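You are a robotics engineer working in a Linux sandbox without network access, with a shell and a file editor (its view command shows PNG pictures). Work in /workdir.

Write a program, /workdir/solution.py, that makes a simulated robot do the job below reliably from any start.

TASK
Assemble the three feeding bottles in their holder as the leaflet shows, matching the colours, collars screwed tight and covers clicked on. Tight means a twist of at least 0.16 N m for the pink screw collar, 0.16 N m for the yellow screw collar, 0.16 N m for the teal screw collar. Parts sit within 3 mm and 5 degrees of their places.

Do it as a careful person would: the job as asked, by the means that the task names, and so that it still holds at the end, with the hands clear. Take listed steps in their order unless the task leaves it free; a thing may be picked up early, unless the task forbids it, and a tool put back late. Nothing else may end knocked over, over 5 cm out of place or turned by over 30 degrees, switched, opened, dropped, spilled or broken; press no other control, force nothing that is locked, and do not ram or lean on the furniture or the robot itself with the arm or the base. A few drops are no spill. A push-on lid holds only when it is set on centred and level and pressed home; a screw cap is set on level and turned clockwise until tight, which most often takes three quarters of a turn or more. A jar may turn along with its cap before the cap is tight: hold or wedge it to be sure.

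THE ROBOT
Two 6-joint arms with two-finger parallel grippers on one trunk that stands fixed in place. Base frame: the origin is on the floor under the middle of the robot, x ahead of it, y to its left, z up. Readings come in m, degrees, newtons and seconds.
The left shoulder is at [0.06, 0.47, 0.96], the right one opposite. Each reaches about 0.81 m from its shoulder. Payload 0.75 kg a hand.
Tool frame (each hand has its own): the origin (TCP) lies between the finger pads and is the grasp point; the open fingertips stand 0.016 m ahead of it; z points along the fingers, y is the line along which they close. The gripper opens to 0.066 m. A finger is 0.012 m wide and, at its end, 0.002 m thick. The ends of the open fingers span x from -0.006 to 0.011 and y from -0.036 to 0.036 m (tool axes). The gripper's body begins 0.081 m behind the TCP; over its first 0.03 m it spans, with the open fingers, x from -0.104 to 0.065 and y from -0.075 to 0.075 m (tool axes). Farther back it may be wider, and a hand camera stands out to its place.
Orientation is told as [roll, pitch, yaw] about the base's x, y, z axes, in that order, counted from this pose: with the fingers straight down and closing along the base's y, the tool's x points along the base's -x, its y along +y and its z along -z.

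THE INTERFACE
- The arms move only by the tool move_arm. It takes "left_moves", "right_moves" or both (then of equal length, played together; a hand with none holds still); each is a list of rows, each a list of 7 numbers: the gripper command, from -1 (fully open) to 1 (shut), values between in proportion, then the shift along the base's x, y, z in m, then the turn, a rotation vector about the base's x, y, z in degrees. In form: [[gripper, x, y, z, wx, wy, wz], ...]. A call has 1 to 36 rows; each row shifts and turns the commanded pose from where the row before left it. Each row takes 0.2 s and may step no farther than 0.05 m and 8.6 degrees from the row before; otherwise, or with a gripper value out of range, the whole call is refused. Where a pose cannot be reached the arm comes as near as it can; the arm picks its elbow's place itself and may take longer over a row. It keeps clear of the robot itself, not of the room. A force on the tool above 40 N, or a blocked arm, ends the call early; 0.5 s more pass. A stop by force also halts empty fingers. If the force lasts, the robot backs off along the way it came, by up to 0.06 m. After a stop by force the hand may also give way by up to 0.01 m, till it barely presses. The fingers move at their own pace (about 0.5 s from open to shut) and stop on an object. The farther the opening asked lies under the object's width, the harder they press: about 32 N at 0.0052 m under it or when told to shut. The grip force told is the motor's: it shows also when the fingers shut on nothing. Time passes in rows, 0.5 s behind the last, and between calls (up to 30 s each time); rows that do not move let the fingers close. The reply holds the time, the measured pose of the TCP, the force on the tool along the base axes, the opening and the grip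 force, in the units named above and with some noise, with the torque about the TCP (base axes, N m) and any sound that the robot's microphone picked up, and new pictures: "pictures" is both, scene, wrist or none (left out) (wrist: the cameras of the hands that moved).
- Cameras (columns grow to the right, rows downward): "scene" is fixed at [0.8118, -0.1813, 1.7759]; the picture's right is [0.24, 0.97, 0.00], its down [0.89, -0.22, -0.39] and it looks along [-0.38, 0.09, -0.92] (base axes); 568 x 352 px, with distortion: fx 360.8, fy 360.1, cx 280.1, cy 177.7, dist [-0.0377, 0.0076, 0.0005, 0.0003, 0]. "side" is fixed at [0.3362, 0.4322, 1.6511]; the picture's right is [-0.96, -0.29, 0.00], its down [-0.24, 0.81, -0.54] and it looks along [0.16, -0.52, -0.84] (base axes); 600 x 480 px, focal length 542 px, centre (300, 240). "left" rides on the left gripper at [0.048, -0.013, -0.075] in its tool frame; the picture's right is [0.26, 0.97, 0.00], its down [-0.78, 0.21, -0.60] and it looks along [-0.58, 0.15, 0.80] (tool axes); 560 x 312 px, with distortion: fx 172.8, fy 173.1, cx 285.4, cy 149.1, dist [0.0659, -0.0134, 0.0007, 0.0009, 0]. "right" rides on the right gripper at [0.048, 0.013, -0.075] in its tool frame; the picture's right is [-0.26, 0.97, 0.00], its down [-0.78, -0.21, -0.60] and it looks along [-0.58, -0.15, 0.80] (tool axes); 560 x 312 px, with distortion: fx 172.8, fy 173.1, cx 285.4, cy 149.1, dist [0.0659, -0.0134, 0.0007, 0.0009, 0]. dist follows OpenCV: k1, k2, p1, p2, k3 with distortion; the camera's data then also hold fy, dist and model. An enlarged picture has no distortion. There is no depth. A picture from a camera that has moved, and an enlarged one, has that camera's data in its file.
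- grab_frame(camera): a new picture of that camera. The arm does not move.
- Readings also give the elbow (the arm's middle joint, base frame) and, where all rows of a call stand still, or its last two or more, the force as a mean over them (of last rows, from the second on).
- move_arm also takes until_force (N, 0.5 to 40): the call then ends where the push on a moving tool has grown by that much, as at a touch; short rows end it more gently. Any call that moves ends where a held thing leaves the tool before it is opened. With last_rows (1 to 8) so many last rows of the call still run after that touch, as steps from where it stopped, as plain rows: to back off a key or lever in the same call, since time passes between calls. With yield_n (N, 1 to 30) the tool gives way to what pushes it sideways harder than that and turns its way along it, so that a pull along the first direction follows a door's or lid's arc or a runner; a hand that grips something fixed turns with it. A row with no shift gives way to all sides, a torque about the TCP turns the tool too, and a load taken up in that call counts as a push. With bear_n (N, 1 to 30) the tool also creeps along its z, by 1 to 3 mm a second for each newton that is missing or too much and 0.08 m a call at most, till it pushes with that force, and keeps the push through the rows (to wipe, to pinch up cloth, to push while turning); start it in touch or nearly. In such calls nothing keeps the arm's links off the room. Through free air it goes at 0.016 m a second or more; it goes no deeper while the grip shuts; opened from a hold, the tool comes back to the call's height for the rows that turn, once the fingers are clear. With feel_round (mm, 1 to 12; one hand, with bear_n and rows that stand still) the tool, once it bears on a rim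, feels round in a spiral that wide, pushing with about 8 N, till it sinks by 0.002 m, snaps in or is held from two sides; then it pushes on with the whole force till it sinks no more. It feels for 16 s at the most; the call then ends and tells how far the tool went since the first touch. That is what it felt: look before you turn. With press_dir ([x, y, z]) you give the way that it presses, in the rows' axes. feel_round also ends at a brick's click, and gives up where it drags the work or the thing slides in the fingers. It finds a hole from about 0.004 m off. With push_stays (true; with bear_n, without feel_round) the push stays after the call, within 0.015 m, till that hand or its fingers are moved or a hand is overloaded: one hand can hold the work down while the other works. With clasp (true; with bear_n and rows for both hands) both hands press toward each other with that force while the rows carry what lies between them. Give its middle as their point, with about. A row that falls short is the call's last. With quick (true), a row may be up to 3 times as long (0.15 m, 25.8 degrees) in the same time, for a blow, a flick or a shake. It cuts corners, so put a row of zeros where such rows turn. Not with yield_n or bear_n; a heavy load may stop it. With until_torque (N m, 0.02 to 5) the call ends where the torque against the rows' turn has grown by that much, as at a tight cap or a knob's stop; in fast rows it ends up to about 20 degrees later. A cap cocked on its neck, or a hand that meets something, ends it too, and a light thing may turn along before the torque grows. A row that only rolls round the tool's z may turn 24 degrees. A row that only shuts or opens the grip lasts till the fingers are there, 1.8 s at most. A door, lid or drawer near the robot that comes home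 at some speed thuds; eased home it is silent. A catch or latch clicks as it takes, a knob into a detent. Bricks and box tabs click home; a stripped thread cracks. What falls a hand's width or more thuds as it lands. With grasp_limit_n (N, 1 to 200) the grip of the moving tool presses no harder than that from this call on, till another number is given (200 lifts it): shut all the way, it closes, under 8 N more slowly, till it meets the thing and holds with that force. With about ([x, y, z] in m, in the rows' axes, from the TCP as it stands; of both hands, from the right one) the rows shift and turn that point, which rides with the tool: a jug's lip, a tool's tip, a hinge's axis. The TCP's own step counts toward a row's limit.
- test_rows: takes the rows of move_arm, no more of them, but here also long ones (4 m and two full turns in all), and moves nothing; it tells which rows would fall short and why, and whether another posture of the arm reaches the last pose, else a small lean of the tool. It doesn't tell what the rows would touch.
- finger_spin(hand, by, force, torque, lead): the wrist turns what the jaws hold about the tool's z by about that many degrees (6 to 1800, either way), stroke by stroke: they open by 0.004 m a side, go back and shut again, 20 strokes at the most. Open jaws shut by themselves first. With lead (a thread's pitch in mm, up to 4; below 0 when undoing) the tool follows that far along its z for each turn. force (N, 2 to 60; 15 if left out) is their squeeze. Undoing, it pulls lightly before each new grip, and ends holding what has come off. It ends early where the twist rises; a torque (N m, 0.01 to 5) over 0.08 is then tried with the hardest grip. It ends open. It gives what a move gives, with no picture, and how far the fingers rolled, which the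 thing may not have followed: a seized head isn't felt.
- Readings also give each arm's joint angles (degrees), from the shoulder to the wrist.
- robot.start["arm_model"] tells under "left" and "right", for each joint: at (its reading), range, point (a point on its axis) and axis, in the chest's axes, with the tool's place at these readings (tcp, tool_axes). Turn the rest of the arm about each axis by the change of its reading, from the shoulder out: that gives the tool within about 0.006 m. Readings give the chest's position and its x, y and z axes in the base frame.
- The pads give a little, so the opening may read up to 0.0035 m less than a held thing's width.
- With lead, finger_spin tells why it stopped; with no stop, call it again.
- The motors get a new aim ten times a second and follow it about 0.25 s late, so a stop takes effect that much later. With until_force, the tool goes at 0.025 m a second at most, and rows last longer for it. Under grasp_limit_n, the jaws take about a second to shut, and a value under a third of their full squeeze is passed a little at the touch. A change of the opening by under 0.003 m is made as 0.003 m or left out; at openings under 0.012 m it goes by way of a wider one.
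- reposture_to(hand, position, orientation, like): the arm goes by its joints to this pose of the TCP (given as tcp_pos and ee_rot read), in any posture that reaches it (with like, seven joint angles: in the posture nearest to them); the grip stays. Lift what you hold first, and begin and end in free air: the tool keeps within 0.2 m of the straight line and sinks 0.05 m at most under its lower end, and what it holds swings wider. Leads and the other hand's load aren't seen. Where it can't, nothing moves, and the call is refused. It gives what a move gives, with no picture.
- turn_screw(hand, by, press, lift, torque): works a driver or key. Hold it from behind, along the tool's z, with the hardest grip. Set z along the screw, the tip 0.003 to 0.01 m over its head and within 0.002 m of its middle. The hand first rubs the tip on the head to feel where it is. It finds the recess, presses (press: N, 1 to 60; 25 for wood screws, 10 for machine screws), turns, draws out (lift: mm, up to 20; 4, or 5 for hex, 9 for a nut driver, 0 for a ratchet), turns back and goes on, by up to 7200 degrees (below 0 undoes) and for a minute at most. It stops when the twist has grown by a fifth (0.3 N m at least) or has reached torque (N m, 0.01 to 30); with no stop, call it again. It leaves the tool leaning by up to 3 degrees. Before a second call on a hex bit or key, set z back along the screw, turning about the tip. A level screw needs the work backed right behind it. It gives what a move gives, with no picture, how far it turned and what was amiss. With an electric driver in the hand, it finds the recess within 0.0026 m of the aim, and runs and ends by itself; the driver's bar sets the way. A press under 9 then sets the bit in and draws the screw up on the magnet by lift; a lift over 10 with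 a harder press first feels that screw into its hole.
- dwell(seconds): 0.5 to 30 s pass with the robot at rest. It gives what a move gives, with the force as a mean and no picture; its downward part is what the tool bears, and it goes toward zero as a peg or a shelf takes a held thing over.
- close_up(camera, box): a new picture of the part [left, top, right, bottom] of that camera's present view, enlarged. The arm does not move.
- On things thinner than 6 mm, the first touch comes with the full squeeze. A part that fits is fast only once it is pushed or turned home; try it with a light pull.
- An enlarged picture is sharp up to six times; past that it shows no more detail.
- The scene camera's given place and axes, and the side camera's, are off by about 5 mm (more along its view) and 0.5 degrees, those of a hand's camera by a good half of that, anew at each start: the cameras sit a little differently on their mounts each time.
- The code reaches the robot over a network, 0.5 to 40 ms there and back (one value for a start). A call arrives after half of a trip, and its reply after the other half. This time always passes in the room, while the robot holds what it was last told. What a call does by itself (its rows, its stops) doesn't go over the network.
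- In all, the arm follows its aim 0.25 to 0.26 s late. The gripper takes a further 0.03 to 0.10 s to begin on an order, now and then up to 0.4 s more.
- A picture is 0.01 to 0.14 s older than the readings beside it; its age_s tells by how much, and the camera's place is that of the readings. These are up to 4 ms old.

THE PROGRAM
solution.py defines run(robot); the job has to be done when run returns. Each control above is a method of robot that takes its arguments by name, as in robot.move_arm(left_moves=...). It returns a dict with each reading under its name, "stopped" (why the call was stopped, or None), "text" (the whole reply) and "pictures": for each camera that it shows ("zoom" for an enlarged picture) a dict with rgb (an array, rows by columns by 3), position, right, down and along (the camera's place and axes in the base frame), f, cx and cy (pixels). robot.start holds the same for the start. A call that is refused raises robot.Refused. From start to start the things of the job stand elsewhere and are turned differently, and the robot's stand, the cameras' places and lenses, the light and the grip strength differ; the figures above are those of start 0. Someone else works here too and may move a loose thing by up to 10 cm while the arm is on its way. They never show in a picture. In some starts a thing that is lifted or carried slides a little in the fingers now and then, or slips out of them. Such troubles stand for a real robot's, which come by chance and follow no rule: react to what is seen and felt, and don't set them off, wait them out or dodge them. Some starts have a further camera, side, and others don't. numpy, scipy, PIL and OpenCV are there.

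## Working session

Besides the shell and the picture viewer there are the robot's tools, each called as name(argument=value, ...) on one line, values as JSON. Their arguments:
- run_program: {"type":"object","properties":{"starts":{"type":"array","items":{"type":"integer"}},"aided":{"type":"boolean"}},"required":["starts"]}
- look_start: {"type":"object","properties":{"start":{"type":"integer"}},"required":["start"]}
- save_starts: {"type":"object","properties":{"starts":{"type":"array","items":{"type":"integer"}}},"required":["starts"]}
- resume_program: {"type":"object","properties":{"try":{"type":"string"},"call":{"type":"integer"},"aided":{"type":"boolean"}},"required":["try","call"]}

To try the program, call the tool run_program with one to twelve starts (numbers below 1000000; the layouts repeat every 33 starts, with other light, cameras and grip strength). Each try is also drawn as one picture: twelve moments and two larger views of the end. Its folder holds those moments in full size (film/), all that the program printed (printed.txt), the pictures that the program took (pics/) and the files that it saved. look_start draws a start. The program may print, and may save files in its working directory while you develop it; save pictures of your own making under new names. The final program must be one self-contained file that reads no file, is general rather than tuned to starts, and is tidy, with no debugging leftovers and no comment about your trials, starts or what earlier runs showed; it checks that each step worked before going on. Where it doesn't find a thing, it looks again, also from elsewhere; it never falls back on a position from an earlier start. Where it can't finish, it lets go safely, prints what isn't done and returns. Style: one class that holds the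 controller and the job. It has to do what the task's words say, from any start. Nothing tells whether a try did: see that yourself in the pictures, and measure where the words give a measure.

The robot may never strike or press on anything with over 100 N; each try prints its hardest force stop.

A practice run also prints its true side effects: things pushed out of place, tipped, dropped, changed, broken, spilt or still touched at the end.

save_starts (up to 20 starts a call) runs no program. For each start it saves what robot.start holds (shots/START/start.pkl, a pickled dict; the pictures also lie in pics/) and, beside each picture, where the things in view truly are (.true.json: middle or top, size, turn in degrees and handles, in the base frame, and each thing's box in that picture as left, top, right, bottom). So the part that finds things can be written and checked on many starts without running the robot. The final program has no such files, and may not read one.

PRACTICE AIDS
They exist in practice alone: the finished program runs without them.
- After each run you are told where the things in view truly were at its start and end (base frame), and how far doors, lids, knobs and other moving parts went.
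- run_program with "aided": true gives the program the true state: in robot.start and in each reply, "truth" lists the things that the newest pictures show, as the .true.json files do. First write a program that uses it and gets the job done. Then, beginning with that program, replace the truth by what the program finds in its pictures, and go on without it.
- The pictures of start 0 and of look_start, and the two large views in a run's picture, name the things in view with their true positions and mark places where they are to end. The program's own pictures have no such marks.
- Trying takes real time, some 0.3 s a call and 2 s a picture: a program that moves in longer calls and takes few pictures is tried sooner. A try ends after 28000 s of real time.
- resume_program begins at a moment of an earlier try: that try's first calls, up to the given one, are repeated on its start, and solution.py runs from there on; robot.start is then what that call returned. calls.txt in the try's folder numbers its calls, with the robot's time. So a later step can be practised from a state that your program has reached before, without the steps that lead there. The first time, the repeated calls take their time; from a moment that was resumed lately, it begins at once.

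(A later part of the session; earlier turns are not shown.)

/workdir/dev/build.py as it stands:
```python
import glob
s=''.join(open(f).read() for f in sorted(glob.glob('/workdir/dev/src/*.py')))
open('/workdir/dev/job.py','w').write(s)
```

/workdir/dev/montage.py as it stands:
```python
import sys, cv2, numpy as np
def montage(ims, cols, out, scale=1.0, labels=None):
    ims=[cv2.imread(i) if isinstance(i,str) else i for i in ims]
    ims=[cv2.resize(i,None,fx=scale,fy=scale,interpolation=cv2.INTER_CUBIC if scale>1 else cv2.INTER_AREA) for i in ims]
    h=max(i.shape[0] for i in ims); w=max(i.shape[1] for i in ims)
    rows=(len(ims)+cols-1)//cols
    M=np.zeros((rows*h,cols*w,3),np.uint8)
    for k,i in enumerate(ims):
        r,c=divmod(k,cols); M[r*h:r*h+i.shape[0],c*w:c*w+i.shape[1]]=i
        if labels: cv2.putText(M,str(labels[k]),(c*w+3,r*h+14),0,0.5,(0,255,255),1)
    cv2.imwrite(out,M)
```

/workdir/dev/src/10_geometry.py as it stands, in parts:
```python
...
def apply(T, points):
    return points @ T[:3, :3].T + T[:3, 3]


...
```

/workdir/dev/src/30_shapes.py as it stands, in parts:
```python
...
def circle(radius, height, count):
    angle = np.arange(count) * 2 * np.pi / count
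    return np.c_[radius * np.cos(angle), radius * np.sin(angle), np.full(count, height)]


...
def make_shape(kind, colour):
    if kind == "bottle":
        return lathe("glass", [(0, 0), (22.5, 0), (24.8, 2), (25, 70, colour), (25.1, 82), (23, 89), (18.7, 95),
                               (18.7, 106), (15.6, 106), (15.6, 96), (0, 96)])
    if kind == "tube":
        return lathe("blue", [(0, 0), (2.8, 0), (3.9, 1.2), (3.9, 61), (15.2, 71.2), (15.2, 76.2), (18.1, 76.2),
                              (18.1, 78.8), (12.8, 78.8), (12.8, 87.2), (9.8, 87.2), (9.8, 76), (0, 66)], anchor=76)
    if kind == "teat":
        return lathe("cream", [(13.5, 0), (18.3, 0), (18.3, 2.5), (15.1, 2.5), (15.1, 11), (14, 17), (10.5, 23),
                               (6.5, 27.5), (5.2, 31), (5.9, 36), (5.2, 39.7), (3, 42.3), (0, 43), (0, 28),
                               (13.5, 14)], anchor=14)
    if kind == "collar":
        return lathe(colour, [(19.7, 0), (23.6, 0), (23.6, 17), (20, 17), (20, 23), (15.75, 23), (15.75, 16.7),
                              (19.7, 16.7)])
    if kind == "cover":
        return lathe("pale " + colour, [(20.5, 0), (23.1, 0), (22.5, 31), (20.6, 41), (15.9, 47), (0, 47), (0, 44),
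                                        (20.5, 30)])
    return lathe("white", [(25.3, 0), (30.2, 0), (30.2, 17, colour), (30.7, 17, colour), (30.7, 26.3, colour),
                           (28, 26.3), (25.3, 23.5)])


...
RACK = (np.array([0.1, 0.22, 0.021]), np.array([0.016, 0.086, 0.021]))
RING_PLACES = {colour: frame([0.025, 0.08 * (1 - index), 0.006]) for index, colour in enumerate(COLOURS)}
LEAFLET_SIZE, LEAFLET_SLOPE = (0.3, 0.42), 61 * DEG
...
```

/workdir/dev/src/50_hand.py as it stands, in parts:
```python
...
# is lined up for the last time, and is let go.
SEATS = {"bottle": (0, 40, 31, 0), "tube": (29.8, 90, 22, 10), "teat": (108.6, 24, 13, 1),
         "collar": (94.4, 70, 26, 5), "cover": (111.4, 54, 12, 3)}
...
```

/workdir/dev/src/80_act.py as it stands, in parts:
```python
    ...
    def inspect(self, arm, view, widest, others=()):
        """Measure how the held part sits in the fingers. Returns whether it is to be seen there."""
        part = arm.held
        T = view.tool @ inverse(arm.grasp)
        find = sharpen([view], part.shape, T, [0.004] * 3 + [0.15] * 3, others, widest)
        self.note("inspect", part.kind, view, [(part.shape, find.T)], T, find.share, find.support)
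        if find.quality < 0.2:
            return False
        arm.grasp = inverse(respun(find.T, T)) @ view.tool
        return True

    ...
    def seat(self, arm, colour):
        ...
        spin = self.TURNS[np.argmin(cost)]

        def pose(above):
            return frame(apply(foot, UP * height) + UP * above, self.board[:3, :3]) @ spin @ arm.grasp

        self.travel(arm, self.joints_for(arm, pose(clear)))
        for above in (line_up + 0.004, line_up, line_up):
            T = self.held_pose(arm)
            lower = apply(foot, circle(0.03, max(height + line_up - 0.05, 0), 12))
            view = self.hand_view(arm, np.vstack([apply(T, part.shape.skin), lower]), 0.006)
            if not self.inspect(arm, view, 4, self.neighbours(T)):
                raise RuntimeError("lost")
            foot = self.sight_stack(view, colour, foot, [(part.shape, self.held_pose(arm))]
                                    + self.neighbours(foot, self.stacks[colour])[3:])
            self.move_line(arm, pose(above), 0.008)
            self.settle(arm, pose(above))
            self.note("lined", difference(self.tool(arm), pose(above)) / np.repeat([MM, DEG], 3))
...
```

View /workdir/dev/v/m1.png

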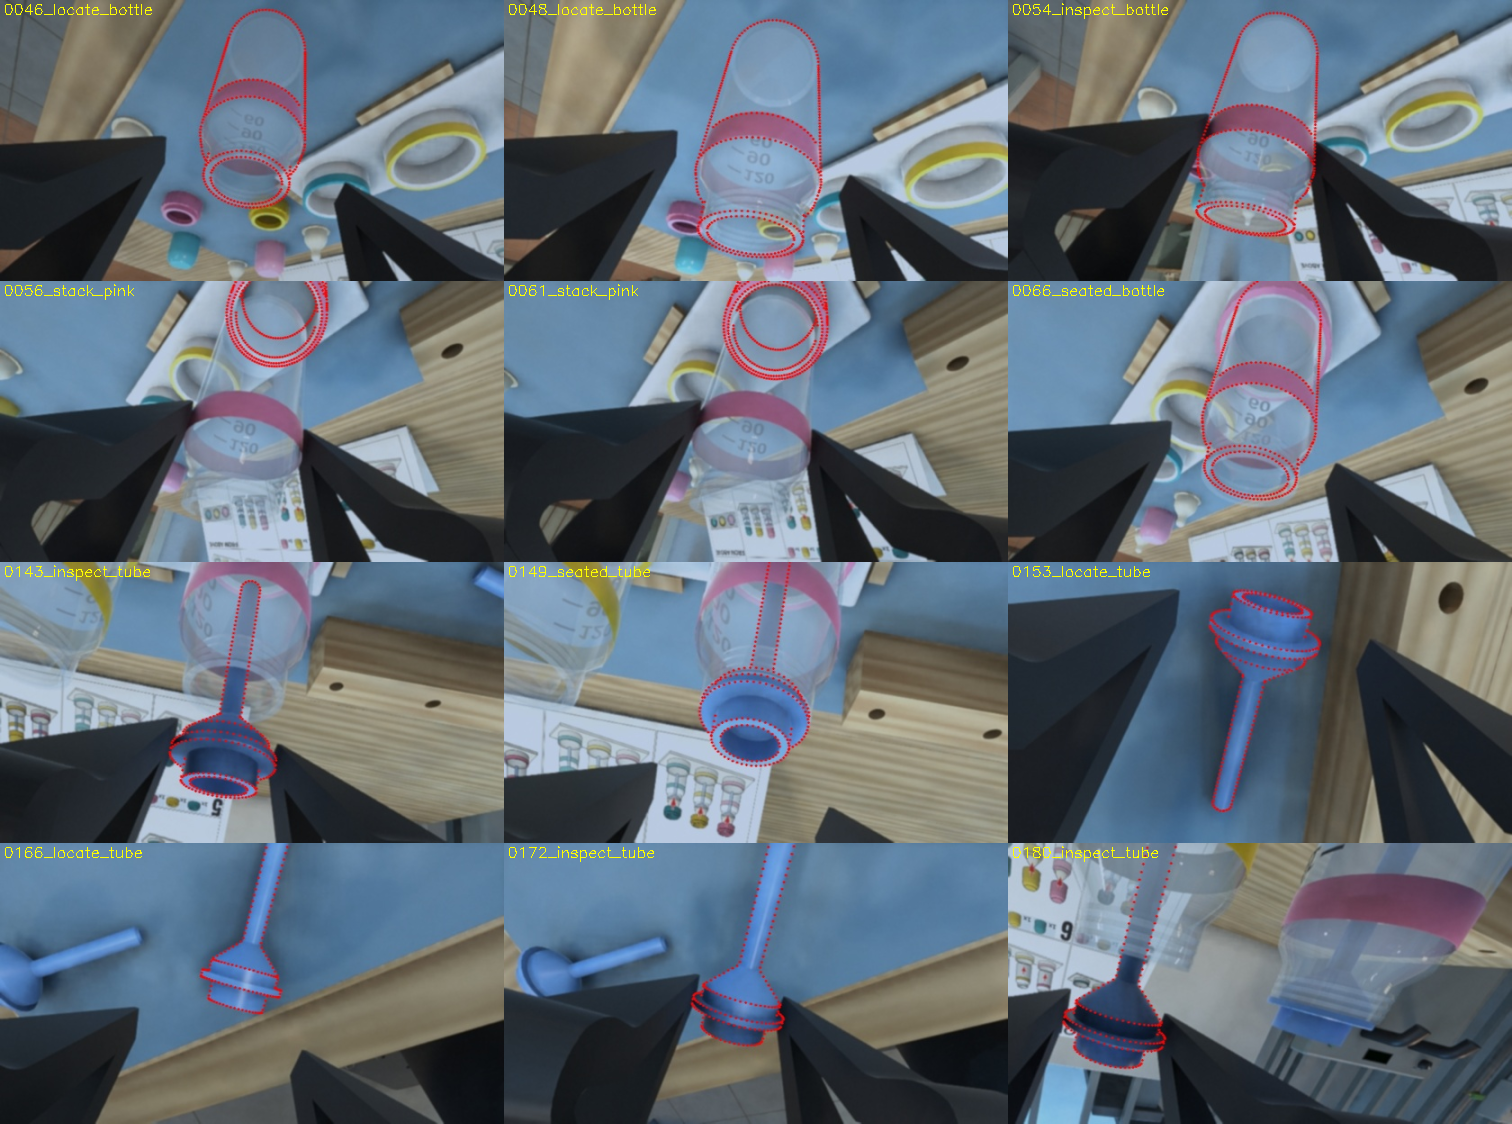

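```bash
cd /workdir && python - <<'E'
p='dev/src/30_shapes.py'; s=open(p).read()
s=s.replace('''[(25.3, 0), (30.2, 0), (30.2, 17, colour), (30.7, 17, colour), (30.7, 26.3, colour),
                           (28, 26.3), (25.3, 23.5)]''','''[(25.3, 0), (30.2, 0), (30.2, 14, colour), (30.7, 14, colour), (30.7, 23.3, colour),
                           (28, 23.3), (25.3, 20.5)]''').replace("0.08 * (1 - index), 0.006]","0.08 * (1 - index), 0.009]")
open(p,'w').write(s)
p='dev/src/50_hand.py'; s=open(p).read()
s=s.replace('"bottle": (0, 40, 31, 0), "tube": (29.8, 90, 22, 10)','"bottle": (0, 38, 28, 0), "tube": (29.8, 90, 22, 8)')
open(p,'w').write(s)
p='dev/src/80_act.py'; s=open(p).read()
s=s.replace('''        if find.quality < 0.2:
            return False
        arm.grasp''','''        if find.support < 0.35:
            return False
        arm.grasp''')
s=s.replace('''            lower = apply(foot, circle(0.03, max(height + line_up - 0.05, 0), 12))''','''            lower = apply(foot, circle(0.028, {"bottle": 0.015, "tube": 0.07}.get(part.kind, 0.09), 12))''')
open(p,'w').write(s)
E
python dev/build.py; grep -h "down\|aside\|plan\|seat cost" runs/009_start4[014]/log.txt | cut -c1-120 | head -60; grep -h "inspect tube" runs/009_start4[014]/log.txt | cut -c1-140 | tail -22
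```

```text
  43    78  plan left 0.546 True
  46    89  plan left 0.527 True
  54    96  seat cost 0.202
  71   112  down [-2.5  1.1  2.7  0.1  0.1 -0. ] [0.2, 0.9, 4.4]
  74   115  plan right 3.581 True
  87   135  seat cost 0.318
 100   150  down [-0.2 -0.4  3.6  0.5 -0.2 -0.3] [-1.0, -0.7, 4.5]
 103   152  plan left 3.098 False
 112   168  aside 0.092 [0.514 0.053 0.751] [0. 0. 1.]
 121   178  plan right 0.092 True
 134   198  seat cost 0.061
 150   214  down [-1.  -1.3  4.1  0.2 -0.1 -0. ] [2.7, 1.8, 2.1]
 153   216  plan left 1.047 True
 165   233  seat cost 0.152
    elif plan.direct and self.seat(plan.arm, colour):
  45    75  plan left 0.087 True
  56    93  seat cost 0.000
  67   104  down [-0.7  0.9  4.1 -0.5 -0.4  0.6] [2.1, 0.3, 4.8]
  70   106  plan right 0.218 True
  81   124  seat cost 0.135
  96   139  down [ 0.2  0.6  2.2  0.  -0.2 -0.5] [1.8, -0.5, 4.3]
  99   141  plan right 0.085 True
 108   150  seat cost 0.005
 120   162  down [ 0.4 -1.   3.1  0.2 -0.5 -0.3] [0.6, 0.7, 3.1]
 123   165  plan left 0.028 True
 126   174  plan left 0.025 True
 135   182  seat cost 0.000
 154   199  down [-0.5  0.8  4.   0.2 -0.2 -0.5] [-0.7, 0.6, 3.6]
 157   201  plan left 1.104 True
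 166   213  seat cost 0.157
    elif plan.direct and self.seat(plan.arm, colour):
  46    78  plan left 0.118 True
  58    97  seat cost 0.001
  70   108  down [-1.9  0.1  5.4 -0.1 -0.2 -0.3] [1.0, -0.2, 2.1]
  73   110  plan left 0.548 True
  84   122  seat cost 0.241
 103   143  down [-2.   1.4  7.8 -0.5 -0.5  0.2] [-1.1, 1.9, 2.1]
 106   146  plan left 2.517 True
 118   158  seat cost 1.344
 131   172  down [ 2.8 -2.6 22.8 -0.5 -1.7 -0.5] [-7.4, 9.2, 10.1]
 134   175  plan left 0.168 True
 145   188  seat cost 0.000
 161   202  down [-2.3  0.7 -0.6  0.2  0.1 -0.1] [-0.2, 1.7, 0.9]
 164   204  plan left 0.508 True
 173   216  seat cost 0.168
    elif plan.direct and self.seat(plan.arm, colour):
 165   233  inspect tube d [ 1.3  2.1 -1.2 -0.1  0.2 -1.1] 0.79 0.87 in hand [-2.5 -0.2 10.7] axis [-0.705 -0.018 -0.709]
 167   240  inspect tube d [ 0.6 -0.4 -0.2  0.3  0.2 -0. ] 0.58 0.92 in hand [-2.9 -0.1 11.3] axis [-0.709 -0.018 -0.704]
 173   245  inspect tube d [ 0.8 -0.1  0.2  1.2  3.1 -0. ] 0.04 0.71 in hand [-3.5  0.4 11.7] axis [-0.747  0.005 -0.665]
 135   182  inspect tube d [ 0.9 -0.1 -0.3  0.2  0.2 -0. ] 0.42 0.97 in hand [-1.   0.1  8.7] axis [-0.499 -0.007 -0.866]
 137   185  inspect tube d [ 0.1 -0.1 -0.2  0.   0.1 -0. ] 0.56 0.87 in hand [-1.   0.1  9. ] axis [-0.501 -0.006 -0.866]
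 143   190  inspect tube d [ 0.2  0.  -0.1  0.  -0.  -0. ] 0.22 0.93 in hand [-1.1  0.3  9.1] axis [-0.501 -0.007 -0.865]
 149   194  inspect tube d [ 0.1 -0.  -0.   0.1 -0.   0. ] 0.26 0.94 in hand [-1.1  0.3  9.1] axis [-0.501 -0.009 -0.865]
 166   213  inspect tube d [ 2.2 -0.4  0.6  0.1  0.1  0.6] 0.84 0.94 in hand [0.5 0.2 9.1] axis [-0.817 -0.001 -0.576]
 168   221  inspect tube d [ 1.  -0.2 -0.1  0.1  0.  -0. ] 0.55 0.85 in hand [-0.   0.2 10. ] axis [-0.818 -0.002 -0.576]
 174   226  inspect tube d [-0.5  0.1  0.  -0.1  0.4  0. ] -0.04 0.62 in hand [0.2 0.2 9.6] axis [-0.821  0.003 -0.571]
 145   188  inspect tube d [ 2.6  0.2 -0.5 -1.2  1.2  0. ] 0.57 0.94 in hand [-0.1  0.8 10.7] axis [-0.419  0.029 -0.907]
 147   191  inspect tube d [ 0.2 -0.2 -0.2 -0.1  0.2  0. ] 0.57 0.95 in hand [-0.2  0.8 11.1] axis [-0.42   0.033 -0.907]
 153   196  inspect tube d [ 0.1 -0.1 -0.1 -0.  -0.2 -0. ] 0.36 0.96 in hand [-0.3  0.8 11.2] axis [-0.418  0.031 -0.908]
 159   200  inspect tube d [-0.  -0.  -0.   0.1  0.1  0. ] 0.32 0.94 in hand [-0.3  0.7 11.2] axis [-0.42   0.032 -0.907]
 173   216  inspect tube d [ 0.2 -0.5 -0.4  0.1 -0.  -1.2] 0.84 0.90 in hand [0.6 0.6 8.5] axis [-0.766 -0.024 -0.643]
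 175   222  inspect tube d [ 0.5 -0.  -0.2  0.1 -0.1 -0. ] 0.46 0.82 in hand [0.4 0.7 9. ] axis [-0.764 -0.025 -0.644]
 180   226  inspect tube d [-0.1  0.1  0.5 -0.3  2.3  0. ] -0.09 0.55 in hand [0.1 0.7 8.6] axis [-0.789 -0.015 -0.614]
```

run_program(starts=[49,41,40,44])

```text
start 49: the program ran to its end; ended at 318 s after 243 calls; force stops 0; side effects: feed teat3 is still touched; picture: runs/010_start49/film.png
truly, at the start (base frame, m): pink feeding bottle middle [0.331, -0.045, 0.805], turned 28.0 degrees; blue vent tube middle [0.326, 0.182, 0.764], turned -131.0 degrees; silicone teat middle [0.543, -0.155, 0.773], turned -111.0 degrees; yellow feeding bottle middle [0.29, 0.254, 0.805], turned -173.0 degrees; blue vent tube middle [0.481, 0.246, 0.764], turned 176.0 degrees; silicone teat middle [0.299, -0.181, 0.773], turned 100.0 degrees; teal feeding bottle middle [0.423, 0.331, 0.805], turned 83.0 degrees; blue vent tube middle [0.425, 0.173, 0.764], turned 180.0 degrees; silicone teat middle [0.563, -0.342, 0.773], turned 24.0 degrees; pink screw collar middle [0.389, -0.244, 0.763], turned -159.0 degrees; pink teat cover middle [0.545, -0.24, 0.776], turned -90.0 degrees; yellow screw collar middle [0.46, -0.163, 0.763], turned -90.0 degrees; yellow teat cover middle [0.29, -0.304, 0.776], turned 74.0 degrees; teal screw collar middle [0.335, 0.068, 0.763], turned 67.0 degrees; teal teat cover middle [0.448, -0.333, 0.776], turned -176.0 degrees; bottle work board middle [0.435, 0.005, 0.767], turned -90.0 degrees
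truly, at the end (base frame, m): pink feeding bottle middle [0.46, 0.086, 0.814], turned 35.0 degrees; blue vent tube middle [0.462, 0.005, 0.804], turned 99.0 degrees; silicone teat middle [0.543, -0.155, 0.773], turned -111.0 degrees; yellow feeding bottle middle [0.409, 0.046, 0.793], turned 40.0 degrees; blue vent tube middle [0.46, -0.075, 0.834], turned 68.0 degrees; silicone teat middle [0.299, -0.181, 0.773], turned 101.0 degrees; teal feeding bottle middle [0.459, -0.075, 0.814], turned 22.0 degrees; blue vent tube middle [0.46, 0.085, 0.834], turned 74.0 degrees; silicone teat middle [0.559, -0.322, 0.784], turned 20.0 degrees; pink screw collar middle [0.389, -0.244, 0.763], turned -159.0 degrees; pink teat cover middle [0.545, -0.24, 0.776], turned -90.0 degrees; yellow screw collar middle [0.46, -0.163, 0.763], turned -90.0 degrees; yellow teat cover middle [0.29, -0.304, 0.776], turned 74.0 degrees; teal screw collar middle [0.335, 0.068, 0.763], turned 67.0 degrees; teal teat cover middle [0.448, -0.333, 0.776], turned -176.0 degrees; bottle leaflet middle [0.741, -0.107, 0.873], turned -92.0 degrees
      ~~~~~~^^
  File "/workdir/dev/job.py", line 1497, in work
    self.fit(kind, colour)
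    ~~~~~~~~^^^^^^^^^^^^^^
  File "/workdir/dev/job.py", line 1476, in fit
    plan = self.pick(part, colour)
  File "/workdir/dev/job.py", line 1402, in pick
    raise RuntimeError("lost")
RuntimeError: lost

start 41: the program ran to its end; ended at 290 s after 225 calls; force stops 0; side effects: feed teat1 is still touched; picture: runs/010_start41/film.png
truly, at the start (base frame, m): pink feeding bottle middle [0.49, 0.123, 0.805], turned -72.0 degrees; blue vent tube middle [0.374, 0.247, 0.764], turned -96.0 degrees; silicone teat middle [0.337, -0.267, 0.773], turned -149.0 degrees; yellow feeding bottle middle [0.362, 0.152, 0.805], turned -144.0 degrees; blue vent tube middle [0.514, 0.234, 0.764], turned -99.0 degrees; silicone teat middle [0.424, -0.2, 0.773], turned -150.0 degrees; teal feeding bottle middle [0.386, -0.021, 0.805], turned -16.0 degrees; blue vent tube middle [0.654, 0.254, 0.783], turned 33.0 degrees; silicone teat middle [0.627, -0.394, 0.773], turned -126.0 degrees; pink screw collar middle [0.51, -0.367, 0.763], turned -90.0 degrees; pink teat cover middle [0.595, -0.29, 0.776], turned -90.0 degrees; yellow screw collar middle [0.599, -0.208, 0.763], turned -140.0 degrees; yellow teat cover middle [0.425, -0.275, 0.776], turned 134.0 degrees; teal screw collar middle [0.531, -0.297, 0.763], turned 100.0 degrees; teal teat cover middle [0.349, -0.35, 0.776], turned 99.0 degrees; bottle work board middle [0.485, -0.045, 0.767], turned -90.0 degrees
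truly, at the end (base frame, m): pink feeding bottle middle [0.51, 0.035, 0.814], turned -101.0 degrees; blue vent tube middle [0.511, -0.125, 0.834], turned 81.0 degrees; silicone teat middle [0.338, -0.272, 0.8], turned -146.0 degrees; yellow feeding bottle middle [0.51, -0.044, 0.814], turned 178.0 degrees; blue vent tube middle [0.51, -0.045, 0.834], turned 41.0 degrees; silicone teat middle [0.424, -0.2, 0.773], turned -150.0 degrees; teal feeding bottle middle [0.51, -0.125, 0.814], turned -54.0 degrees; blue vent tube middle [0.51, 0.035, 0.834], turned -11.0 degrees; silicone teat middle [0.627, -0.394, 0.773], turned -126.0 degrees; pink screw collar middle [0.51, -0.367, 0.763], turned -90.0 degrees; pink teat cover middle [0.595, -0.29, 0.776], turned -90.0 degrees; yellow screw collar middle [0.599, -0.208, 0.763], turned -140.0 degrees; yellow teat cover middle [0.425, -0.275, 0.776], turned 134.0 degrees; teal screw collar middle [0.531, -0.297, 0.763], turned 100.0 degrees; teal teat cover middle [0.349, -0.35, 0.776], turned 99.0 degrees; bottle holder middle [0.51, -0.045, 0.768], turned -90.0 degrees
      ~~~~~~^^
  File "/workdir/dev/job.py", line 1497, in work
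    self.fit(kind, colour)
    ~~~~~~~~^^^^^^^^^^^^^^
  File "/workdir/dev/job.py", line 1476, in fit
    plan = self.pick(part, colour)
  File "/workdir/dev/job.py", line 1402, in pick
    raise RuntimeError("lost")
RuntimeError: lost

start 40: the program ran to its end; ended at 434 s after 323 calls; force stops 0; side effects: feed teat1 is still touched; picture: runs/010_start40/film.png
truly, at the start (base frame, m): pink feeding bottle middle [0.508, 0.29, 0.805], turned -23.0 degrees; blue vent tube middle [0.61, 0.226, 0.764], turned 123.0 degrees; silicone teat middle [0.494, -0.206, 0.773], turned -81.0 degrees; yellow feeding bottle middle [0.451, 0.175, 0.805], turned 46.0 degrees; blue vent tube middle [0.453, 0.055, 0.764], turned -157.0 degrees; silicone teat middle [0.635, -0.214, 0.773], turned -90.0 degrees; teal feeding bottle middle [0.598, 0.297, 0.805], turned 176.0 degrees; blue vent tube middle [0.719, 0.272, 0.764], turned -146.0 degrees; silicone teat middle [0.678, -0.351, 0.773], turned -157.0 degrees; pink screw collar middle [0.462, -0.37, 0.763], turned 84.0 degrees; pink teat cover middle [0.722, -0.26, 0.776], turned 34.0 degrees; yellow screw collar middle [0.476, -0.023, 0.763], turned 130.0 degrees; yellow teat cover middle [0.445, -0.291, 0.776], turned 159.0 degrees; teal screw collar middle [0.461, -0.12, 0.763], turned 116.0 degrees; teal teat cover middle [0.614, -0.286, 0.776], turned -93.0 degrees; bottle holder middle [0.61, -0.045, 0.768], turned -90.0 degrees
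truly, at the end (base frame, m): pink feeding bottle middle [0.61, 0.035, 0.814], turned 6.0 degrees; blue vent tube middle [0.61, -0.045, 0.834], turned 108.0 degrees; silicone teat middle [0.611, 0.039, 0.902], turned -154.0 degrees; yellow feeding bottle middle [0.61, -0.045, 0.814], turned 75.0 degrees; blue vent tube middle [0.61, 0.035, 0.834], turned 47.0 degrees; silicone teat middle [0.635, -0.214, 0.773], turned -90.0 degrees; teal feeding bottle middle [0.609, -0.125, 0.814], turned 112.0 degrees; blue vent tube middle [0.609, -0.124, 0.834], turned 128.0 degrees; silicone teat middle [0.678, -0.351, 0.773], turned -157.0 degrees; pink screw collar middle [0.462, -0.37, 0.763], turned 84.0 degrees; pink teat cover middle [0.722, -0.26, 0.776], turned 34.0 degrees; yellow screw collar middle [0.476, -0.023, 0.763], turned 130.0 degrees; yellow teat cover middle [0.445, -0.291, 0.776], turned 159.0 degrees; teal screw collar middle [0.461, -0.12, 0.763], turned 116.0 degrees; teal teat cover middle [0.614, -0.286, 0.776], turned -93.0 degrees; bottle holder middle [0.61, -0.045, 0.768], turned -90.0 degrees
.fit(kind, colour)
    ~~~~~~~~^^^^^^^^^^^^^^
  File "/workdir/dev/job.py", line 1479, in fit
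    elif plan.direct and self.seat(plan.arm, colour):
                         ~~~~~~~~~^^^^^^^^^^^^^^^^^^
  File "/workdir/dev/job.py", line 1450, in seat
    raise RuntimeError("lost")
RuntimeError: lost

start 44: the program ran to its end; ended at 306 s after 256 calls; force stops 0; side effects: feed teat2 is still touched; picture: runs/010_start44/film.png
truly, at the start (base frame, m): pink feeding bottle middle [0.519, 0.234, 0.805], turned 28.0 degrees; blue vent tube middle [0.361, 0.34, 0.757], turned 153.0 degrees; silicone teat middle [0.337, -0.215, 0.773], turned 26.0 degrees; yellow feeding bottle middle [0.448, 0.338, 0.805], turned -152.0 degrees; blue vent tube middle [0.326, 0.226, 0.758], turned 118.0 degrees; silicone teat middle [0.602, -0.328, 0.773], turned 174.0 degrees; teal feeding bottle middle [0.594, 0.341, 0.805], turned -106.0 degrees; blue vent tube middle [0.521, 0.364, 0.783], turned -148.0 degrees; silicone teat middle [0.432, -0.177, 0.773], turned -128.0 degrees; pink screw collar middle [0.632, -0.16, 0.763], turned -85.0 degrees; pink teat cover middle [0.524, -0.162, 0.776], turned -176.0 degrees; yellow screw collar middle [0.376, -0.086, 0.763], turned 157.0 degrees; yellow teat cover middle [0.53, -0.285, 0.776], turned -38.0 degrees; teal screw collar middle [0.363, -0.286, 0.763], turned 43.0 degrees; teal teat cover middle [0.612, -0.239, 0.776], turned 25.0 degrees; bottle holder middle [0.51, 0.005, 0.768], turned -90.0 degrees
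truly, at the end (base frame, m): pink feeding bottle middle [0.51, 0.085, 0.814], turned 50.0 degrees; blue vent tube middle [0.51, 0.006, 0.834], turned 51.0 degrees; silicone teat middle [0.337, -0.215, 0.773], turned 26.0 degrees; yellow feeding bottle middle [0.51, 0.005, 0.814], turned -84.0 degrees; blue vent tube middle [0.51, -0.074, 0.834], turned 44.0 degrees; silicone teat middle [0.604, -0.327, 0.798], turned 174.0 degrees; teal feeding bottle middle [0.51, -0.075, 0.814], turned 179.0 degrees; blue vent tube middle [0.51, 0.085, 0.834], turned -131.0 degrees; silicone teat middle [0.432, -0.177, 0.773], turned -128.0 degrees; pink screw collar middle [0.632, -0.16, 0.763], turned -85.0 degrees; pink teat cover middle [0.524, -0.162, 0.776], turned -176.0 degrees; yellow screw collar middle [0.376, -0.086, 0.763], turned 157.0 degrees; yellow teat cover middle [0.53, -0.285, 0.776], turned -38.0 degrees; teal screw collar middle [0.363, -0.286, 0.763], turned 43.0 degrees; teal teat cover middle [0.612, -0.239, 0.776], turned 25.0 degrees; bottle holder middle [0.51, 0.005, 0.768], turned -90.0 degrees
      ~~~~~~^^
  File "/workdir/dev/job.py", line 1497, in work
    self.fit(kind, colour)
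    ~~~~~~~~^^^^^^^^^^^^^^
  File "/workdir/dev/job.py", line 1476, in fit
    plan = self.pick(part, colour)
  File "/workdir/dev/job.py", line 1402, in pick
    raise RuntimeError("lost")
RuntimeError: lost
```

```bash
cd /workdir/runs && for s in 49 41 40 44; do echo "--- $s"; grep -v "^ *File\|^    [a-z~]\|^      " 010_start$s/log.txt | cut -c1-150 | tail -8; done; echo; awk '$1>=64 && $1<=100' 010_start49/log.txt | cut -c1-150
```

```text
--- 49
 230   300  plan right 0.707 True
 233   310  locate teat d [-2.3  1.3 -1.  -0.9  0.9 -0. ] 0.41 0.75 at [ 126.  -346.9   14.1] tilt 1.0
 235   311  locate teat d [ 0.1  0.5 -0.3 -0.9 -0.1  0. ] 0.31 0.69 at [ 126.2 -346.4   13.8] tilt 1.9
 241   317  gripped 0.034 11.000
 243   318  inspect teat d [ 0.7  0.4  1.2 -0.6  0.8 -0. ] -0.13 0.21 in hand [-1.3  5.1 10.5] axis [-0.643 -0.034 -0.765]
Traceback (most recent call last):
RuntimeError: lost
 243   318  end real 638 cpu 33
--- 41
 216   273  plan right 2.458 True
 219   284  locate teat d [ 0.7 -0.8  1.5  1.6  0.6 -0. ] 0.45 0.91 at [-148.  -223.7   15.7] tilt 0.6
 221   285  locate teat d [ 0.  -0.2  0.1 -0.  -0.   0. ] 0.29 0.93 at [-148.  -223.9   15.8] tilt 0.6
 223   288  gripped 0.031 11.900
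 225   290  inspect teat d [-0.3 -1.1  0.5  0.8 -0.2 -0. ] 0.05 0.30 in hand [ 0.1 -2.3  8.1] axis [-0.586 -0.004 -0.81 ]
Traceback (most recent call last):
RuntimeError: lost
 225   290  end real 553 cpu 28
--- 40
 315   423  seat cost 1.244
 317   430  inspect teat d [-0.  -0.1  0.   0.2  1.  -0.1] -0.04 0.37 in hand [-0.2 -0.4  9.6] axis [-0.786 -0.028 -0.618]
 317   430  stack pink d [-0.5  1.3 -0.1 -0.   0.   0. ] 127.00 0.71 at [24.4 81.2  8.9] tilt 0.1
 322   434  lined [-1.7 -0.4 -5.1 -0.5  0.5 -0.3]
 323   434  inspect teat d [ 0.2 -0.2 -0.2 -1.   1.5 -0. ] 0.02 0.33 in hand [-0.  -0.7  9.7] axis [-0.804 -0.029 -0.593]
Traceback (most recent call last):
RuntimeError: lost
 323   434  end real 854 cpu 36
--- 44
 246   293  plan right 6.635 False
 248   299  locate teat d [ 0.2 -3.   2.2  0.4  0.8 -0. ] 0.39 0.82 at [ 114.7 -335.7   13.7] tilt 0.6
 250   300  locate teat d [-0.2  0.2 -0.4  0.2 -0.  -0. ] 0.32 0.79 at [ 114.5 -335.6   13.2] tilt 0.7
 254   304  gripped 0.024 11.500
 256   306  inspect teat d [ 1.1 -0.1  0.1 -1.  -0.6  0. ] 0.09 0.28 in hand [-2.7  1.1  7.9] axis [ 0.022  0.    -1.   ]
Traceback (most recent call last):
RuntimeError: lost
 256   306  end real 548 cpu 37

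  65   108  lined [ 0.9 -1.5  1.2 -0.2 -0.  -0.2]
  66   108  inspect bottle d [ 0.  -0.1 -0.1  0.   0.  -0. ] 0.61 0.80 in hand [ 0.2 -0.6  9.7] axis [-0.422 -0.039 -0.906]
  66   108  stack pink d [-0.3  0.3 -0.4  0.  -0.  -0. ] 109.00 0.88 at [23.7 81.   7.8] tilt 0.1
  71   112  lined [ 1.3  0.5  1.8 -0.1 -0.6 -0.3]
  71   112  ===== lined bottle real 191 cpu 27
  72   114  down [-1.4  1.7  0.4  0.1  0.1  0.4] [0.8, 0.8, 2.4]
  75   116  seated bottle d [-1.7  1.8  1.   1.2  1.   0. ] 0.48 0.73 at [21.1 83.9  8.9] tilt 1.6
  75   116  ===== bottle pink real 207 cpu 27
  75   116  plan left 0.354 True
  77   121  locate bottle d [ 0.3 -1.5  0.1  0.3 -0.2  0. ] 0.33 0.82 at [-145.2  248.3   53.1] tilt 0.3
  79   122  locate bottle d [-0.4 -0.5  0.6  0.1 -0.1 -0. ] 0.38 0.80 at [-145.6  247.9   53.8] tilt 0.5
  82   126  gripped 0.049 12.700
  84   127  inspect bottle d [ 1.4 -1.6 -1.5  0.7  0.5  0. ] 0.55 0.82 in hand [ 0.4 -0.5 10.8] axis [-0.343 -0.024 -0.939]
  84   127  seat cost 0.014
  86   133  inspect bottle d [ 0.3 -0.1  0.1 -0.3 -0.6  0. ] 0.54 0.82 in hand [ 0.3 -0.4 10.7] axis [-0.335 -0.032 -0.942]
  86   133  stack yellow d [-1.3  1.5 -1.4 -0.   0.   0. ] 171.00 0.85 at [23.7  1.5  7.6] tilt 0.0
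  91   137  lined [-2.3  1.  -2.4  0.2  0.1 -0.3]
  92   137  inspect bottle d [-0.2  1.2  0.6  0.  -1.2 -0. ] 0.38 0.65 in hand [ 1.3 -0.5  9.7] axis [-0.328 -0.051 -0.943]
  92   137  stack yellow d [-0.6  0.1  0.9  0.   0.  -0. ] 167.00 0.84 at [23.1  1.6  8.4] tilt 0.0
  94   138  lined [-0.192 -0.326  0.225 -0.227  0.469  0.14 ]
  95   138  inspect bottle d [ 0.   0.4  0.1  0.2 -0.3 -0. ] 0.42 0.62 in hand [ 1.6 -0.5  9.5] axis [-0.33  -0.056 -0.942]
  95   138  stack yellow d [ 0.2  0.2 -1.3 -0.   0.   0. ] 163.00 0.86 at [23.3  1.8  7.1] tilt 0.1
 100   142  lined [-0.6 -1.6 -0.2 -0.2  0.2 -0. ]
 100   142  ===== lined bottle real 259 cpu 28
```

```bash
cd /workdir/runs && python - <<'E'
import sys,glob; sys.path.insert(0,'/workdir/dev')
from montage import montage
S=[]
for s in (49,41,40,44):
    F=sorted(glob.glob(f'010_start{s}/v/*teat.jpg')); S+=F[-3:]
montage(S,3,'/workdir/dev/v/m1.png',.8,[f[9:11]+f[13:-4] for f in S])
E
```

```text
(no output)
```

View /workdir/dev/v/m1.png

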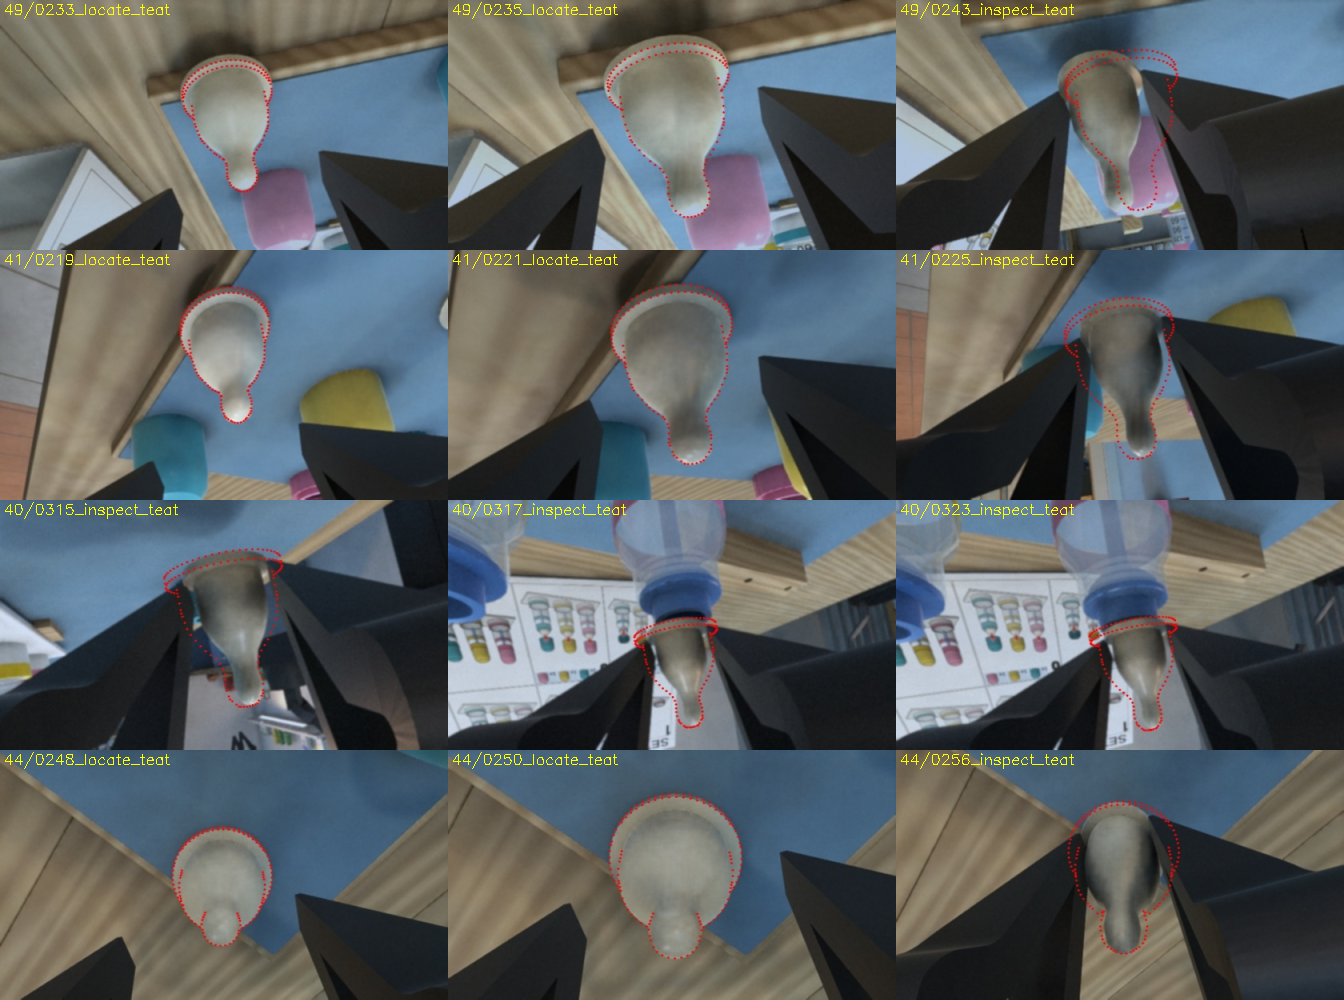

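```bash
cd /workdir/runs && awk '$1>=100 && $1<=105' 010_start49/log.txt | cut -c1-150; awk '$1>=85 && $1<=104' 010_start49/calls.log | cut -c1-190 | sed 's/  */ /g'; echo; for s in 49 41 44; do tail -3 010_start$s/calls.log | cut -c1-420| sed 's/  */ /g'; done; tail -12 010_start40/calls.log | cut -c1-190| sed 's/  */ /g'
```

```text
 100   142  lined [-0.6 -1.6 -0.2 -0.2  0.2 -0. ]
 100   142  ===== lined bottle real 259 cpu 28
 101   145  down [ 0.9 -4.  18.5 -1.8 -0.7  0.4] [0.1, -0.8, 17.5]
 104   147  seated bottle d [-0.3  0.3 -0.4  0.8  0.4 -0. ] 0.19 0.26 at [22.6  2.9  6.7] tilt 0.9
 104   147  ===== bottle yellow real 278 cpu 28
 104   147  plan left 1.991 True
85 move_arm l 24 g1.00 [ 169.5 -239.5 -0.3 -10.5 7.3 -90.7] {} t 132.7 [459.3 10.4 868.1] [-5.2, -18.0, -65.5] F [ 1.7 -1.7 1.8] M [ 0.15 0.06 -0.05] gap 48.8 11.9 left joints all
87 move_arm l 1 g1.00 [-0.7 1.6 7.4 -0.4 -1.8 0.2] {} t 133.6 [458.7 15.5 855.8] [-4.3, -17.5, -65.5] F [ 7.5 -6.9 -0.1] M [-0.04 0.05 0.01] gap 48.8 11.4 left joints allow a turn abo
88 move_arm l 2 g1.00 [ 1. -4.8 23.6 -1.5 -1.5 -0.2] {} t 134.5 [457.3 12.1 867.4] [-4.0, -17.9, -65.8] F [-0.3 0.9 -3.9] M [-0.02 -0.02 -0.06] gap 48.8 11.8 left joints allow a turn abo
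89 move_arm l 1 g1.00 [ 1.7 0.1 8.4 -1.2 -0.6 0.3] {} t 135.2 [459.3 9. 881. ] [-3.6, -19.7, -65.7] F [ 9.3 -8.7 -0.7] M [ 0.12 0.08 -0.04] gap 48.8 11.8 left joints allow a turn abo
90 move_arm l 1 g1.00 [ -1. 5. -19.3 1.7 0.9 -0.2] {} t 136.0 [456.9 12.4 873. ] [-3.6, -19.0, -65.7] F [ 5.6 -6.3 0.5] M [0.06 0.1 0.02] gap 48.8 11.4 left joints allow a turn 
91 move_arm l 1 g1.00 [ 0.1 -0.7 -4.8 0.1 0.8 -0.1] {} t 136.7 [456.4 12.8 873.2] [-3.6, -18.9, -66.1] F [-5.8 6. -1.3] M [-0.05 -0.11 -0.04] gap 48.8 11.5 left joints allow a turn abo
93 move_arm l 1 g1.00 [ 2.4 -2. -1.3 -0.3 1.1 0.2] {} t 137.5 [459.5 10.7 877.6] [-4.3, -19.1, -65.6] F [-8.7 7.3 -0.7] M [-0.01 -0.13 0.01] gap 48.8 11.5 left joints allow a turn abo
94 move_arm l 1 g1.00 [-0.7 0.1 -5.6 0.2 0.5 -0.1] {} t 138.2 [458.7 10.4 872.3] [-5.3, -18.7, -65.2] F [-7.8 7.6 -0.6] M [-0.06 -0.12 0. ] gap 48.8 11.4 left joints allow a turn abo
96 move_arm l 1 g1.00 [-0.4 3. -6.8 0.4 0.2 -0. ] {} t 139.2 [459.6 12.7 867.3] [-5.1, -18.8, -65.4] F [ 1.5 -1.8 1.7] M [-0.02 -0.03 0.03] gap 48.8 11.9 left joints allow a turn abo
97 move_arm l 1 g1.00 [-0.7 -2.6 3.5 -0. -0. -0.1] {} t 139.9 [459.3 13. 868.1] [-5.3, -18.4, -65.4] F [-7.7 6.5 -0.2] M [-0.07 -0.09 0.02] gap 48.8 11.1 left joints allow a turn abo
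98 move_arm l 1 g1.00 [ 1.7 -4.1 13. -1.2 -1.2 0.1] {} t 140.6 [461.2 10.9 870.7] [-5.1, -18.9, -65.4] F [-1.2 2.3 -0.8] M [ 0.06 0.09 -0.01] gap 48.8 11.7 left joints allow a turn abo
99 move_arm l 1 g1.00 [-2.2 -0. 8.5 -0.4 -0.4 0. ] {} t 141.3 [460.3 10.2 871.1] [-5.0, -18.9, -65.4] F [ 7. -6.4 -0.2] M [ 0.04 0.13 -0.03] gap 48.8 11.7 left joints allow a turn abo
100 move_arm l 1 g1.00 [-2. -0.5 -0.2 -0.2 0.4 -0.1] {} t 142.0 [458.6 9. 870.4] [-5.4, -18.9, -65.3] F [ 7.9 -7.5 -1.4] M [ 0.1 -0.02 -0.01] gap 48.8 11.3 left joints allow a turn ab
101 move_arm l 10 g1.00 [ -1.5 5.4 -52.7 1.7 1.6 0.3] {} t 144.6 [460.3 6.6 861.1] [-5.2, -20.7, -64.9] F [ 0.1 -0.8 17.5] M [ 0.14 0.07 -0.06] gap 48.6 15.4 left joints allow a 
102 move_arm l 1 g-0.82 [0. 0. 0. 0. 0. 0.] {} t 145.5 [456.9 10.9 842.1] [-5.6, -18.8, -64.9] F [ 1.3 -2.4 2.3] M [0.06 0.09 0.02] gap 59.6 0.4 left joints allow a turn about the tool's 
103 move_arm l 4 g-0.82 [ 1. 4.1 64.7 -1.7 -1.6 0.1] {} t 146.8 [453.5 17.7 877. ] [-5.8, -18.2, -65.0] F [-1.2 0.3 -3.3] M [-0.12 -0.03 0.04] gap 59.6 0.0 left joints allow a turn ab

240 move_arm r 1 g-0.40 [-3.4 2. -2.2 -0.2 0.6 1.1] {} t 315.5 [ 563.8 -342.9 766.8] [3.3, -36.3, 95.7] F [-13.5 -13.5 19.8] M [-0.08 -0.42 -0.4 ] gap 44.5 0.1 right joints allow a turn about the tool's z of: [290.0, -60.0]
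241 move_arm r 1 g1.00 [0. 0. 0. 0. 0. 0.] {'grasp_limit_n': 14} t 317.0 [ 565.3 -342.2 766.7] [2.9, -36.4, 96.5] F [ -4.9 -14.1 20.7] M [-0.17 0.1 0.02] gap 34.0 11.0 right joints allow a turn about the tool's z of: [290.0, -60.0]
242 move_arm r 4 g1.00 [ 6. -0.8 46.7 -0.3 -1.9 -0. ] {} t 318.3 [ 555.9 -323.8 777.2] [4.7, -35.9, 97.0] F [ 9. 0.2 -4.6] M [-0.01 -0.11 -0.05] gap 26.8 13.9 right joints allow a turn about the tool's z of: [280.0, -60.0]
222 move_arm r 4 g-0.40 [ 6.3 -6.5 -24.6 0.4 0.4 -0.1] {} t 286.6 [ 343.9 -258.7 776.8] [-1.3, -38.1, -38.1] F [-4.6 1.6 9.5] M [ 0. -0.07 -0.02] gap 44.6 0.0 right joints allow a turn about the tool's z of: [30.0, -310.0]
223 move_arm r 1 g1.00 [0. 0. 0. 0. 0. 0.] {'grasp_limit_n': 14} t 288.3 [ 345.8 -257.4 776.7] [-0.6, -38.3, -38.2] F [-2.6 4.7 13.9] M [ 0.17 -0.03 -0.06] gap 31.0 11.9 right joints allow a turn about the tool's z of: [30.0, -310.0]
224 move_arm r 4 g1.00 [ 2.9 2.4 40.5 1. -1.2 -0.3] {} t 289.7 [ 344.7 -261.8 803.1] [-1.8, -38.6, -37.7] F [ 1.9 3. -4.3] M [0.04 0.01 0.07] gap 27.6 12.7 right joints allow a turn about the tool's z of: [40.0, -310.0]
253 move_arm r 1 g-0.40 [-1.8 1.5 9. 0.5 -0. -0.2] {} t 302.7 [ 601. -325.1 771.2] [-0.9, -0.7, -36.5] F [ 7.2 1.8 -0.2] M [ 0. 0.04 -0.01] gap 46.0 0.0 right joints allow a turn about the tool's z of: [120.0, -220.0]
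254 move_arm r 1 g1.00 [0. 0. 0. 0. 0. 0.] {'grasp_limit_n': 14} t 304.3 [ 599.8 -324.7 770.8] [-1.1, -0.5, -36.4] F [3.8 0.7 0.2] M [-0.04 0.16 -0.03] gap 23.8 11.5 right joints allow a turn about the tool's z of: [120.0, -220.0]
255 move_arm r 4 g1.00 [ 5.4 1. 42.8 0.3 -1.4 -0.3] {} t 305.6 [ 601.8 -324. 795.3] [-1.3, -0.3, -36.4] F [-2.3 -0.2 -4.1] M [ 0.1 -0.17 -0.05] gap 22.2 12.4 right joints allow a turn about the tool's z of: [120.0, -220.0]
308 move_arm r 4 g-0.40 [ -9.2 14.6 -43.9 -1. -0.7 0. ] {} t 417.3 [ 501.1 -222.7 789.7] [-3.0, -47.2, 122.3] F [0.8 1.1 2.2] M [0.02 0.15 0.13] gap 46.6 0.1 right joints allow a tur
310 move_arm r 4 g-0.40 [ -2.2 12.9 -24.5 0.6 -0.8 0.1] {} t 418.7 [ 495.7 -209.5 763.3] [-4.3, -47.3, 123.3] F [-0.7 -0.9 3. ] M [-0.04 0.15 0.1 ] gap 46.6 0.1 right joints allow
311 move_arm r 1 g-0.40 [ 0. -2.8 -1.3 -0.4 0.6 0.1] {} t 419.5 [ 495.4 -209.2 763. ] [-3.6, -47.5, 122.6] F [-7.9 -1.7 6.1] M [-0.07 -0.07 -0.12] gap 46.6 0.0 right joints allow a tur
312 move_arm r 1 g-0.40 [-0.1 -1.5 -0.7 -0.1 0.1 0.4] {} t 420.2 [ 495.3 -210.2 763.1] [-3.4, -47.4, 123.0] F [-7.4 -1.2 7. ] M [-0.04 -0.01 -0.1 ] gap 46.6 0.0 right joints allow a tur
313 move_arm r 1 g1.00 [0. 0. 0. 0. 0. 0.] {'grasp_limit_n': 14} t 421.8 [ 495.8 -210.8 763. ] [-3.3, -47.5, 123.0] F [-1.8 -1. 8.1] M [0.06 0.22 0.07] gap 29.3 9.5 right joints allow a 
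314 move_arm r 4 g1.00 [ 2.9 0.7 46.3 0.3 -1.2 0.1] {} t 423.2 [ 492.9 -212.5 785.4] [-2.0, -47.6, 122.5] F [ 7.7 2.1 -3.9] M [ 0.04 0.04 -0.03] gap 26.4 12.3 right joints allow a tur
316 move_arm r 31 g1.00 [103.1 252.2 109.6 1.4 -24.7 -77.1] {} t 430.1 [601.4 36.7 904.5] [-8.4, -50.2, 46.0] F [-10.1 -10.6 -0.2] M [-0.15 0.12 -0.09] gap 26.3 12.4 right joints allow
318 move_arm r 2 g1.00 [-4.8 3.9 3.7 3.2 -2.2 0.5] {} t 431.1 [600.1 41.1 901. ] [-7.6, -54.1, 45.8] F [8.9 9.8 3.6] M [-0.03 0.1 -0.03] gap 26.3 12.9 right joints allow a turn about
319 move_arm r 1 g1.00 [-3.1 -1.6 6.3 0.2 0.7 -0.1] {} t 431.8 [598.2 40.4 901.2] [-6.7, -53.7, 45.0] F [8. 8.7 1.6] M [ 0.11 -0.18 0.05] gap 26.3 12.1 right joints allow a turn about
320 move_arm r 1 g1.00 [-0.6 0.4 7.9 0.7 -0.3 -0. ] {} t 432.6 [596.3 40.8 901.6] [-5.9, -53.4, 44.5] F [ 9.8 11.5 -0.1] M [-0.1 0.07 -0.05] gap 26.3 12.1 right joints allow a turn ab
321 move_arm r 1 g1.00 [ 1.8 -1.7 6.4 0.2 -0.7 -0.3] {} t 433.3 [596.5 40.3 901.9] [-6.3, -53.4, 44.9] F [11.4 10.9 -2. ] M [-0.01 0.05 0. ] gap 26.3 12.1 right joints allow a turn ab
322 move_arm r 1 g1.00 [-0.1 0.6 6.2 0.4 -0.5 -0.2] {} t 434.0 [595.7 39.8 902.9] [-6.4, -53.3, 44.4] F [ 2.2 1.5 -3.7] M [ 0.14 -0.06 0.01] gap 26.3 12.6 right joints allow a turn ab
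```

```bash
cd /workdir/runs && python - <<'E'
import sys,glob; sys.path.insert(0,'/workdir/dev')
from montage import montage
S=[f for f in sorted(glob.glob('010_start49/v/*.jpg')) if 86<=int(f[14:18])<=106 and 'inspect' not in f]
montage(S,2,'/workdir/dev/v/m1.png',1,[f[9:11]+f[13:-4] for f in S])
E
```

```text
(no output)
```

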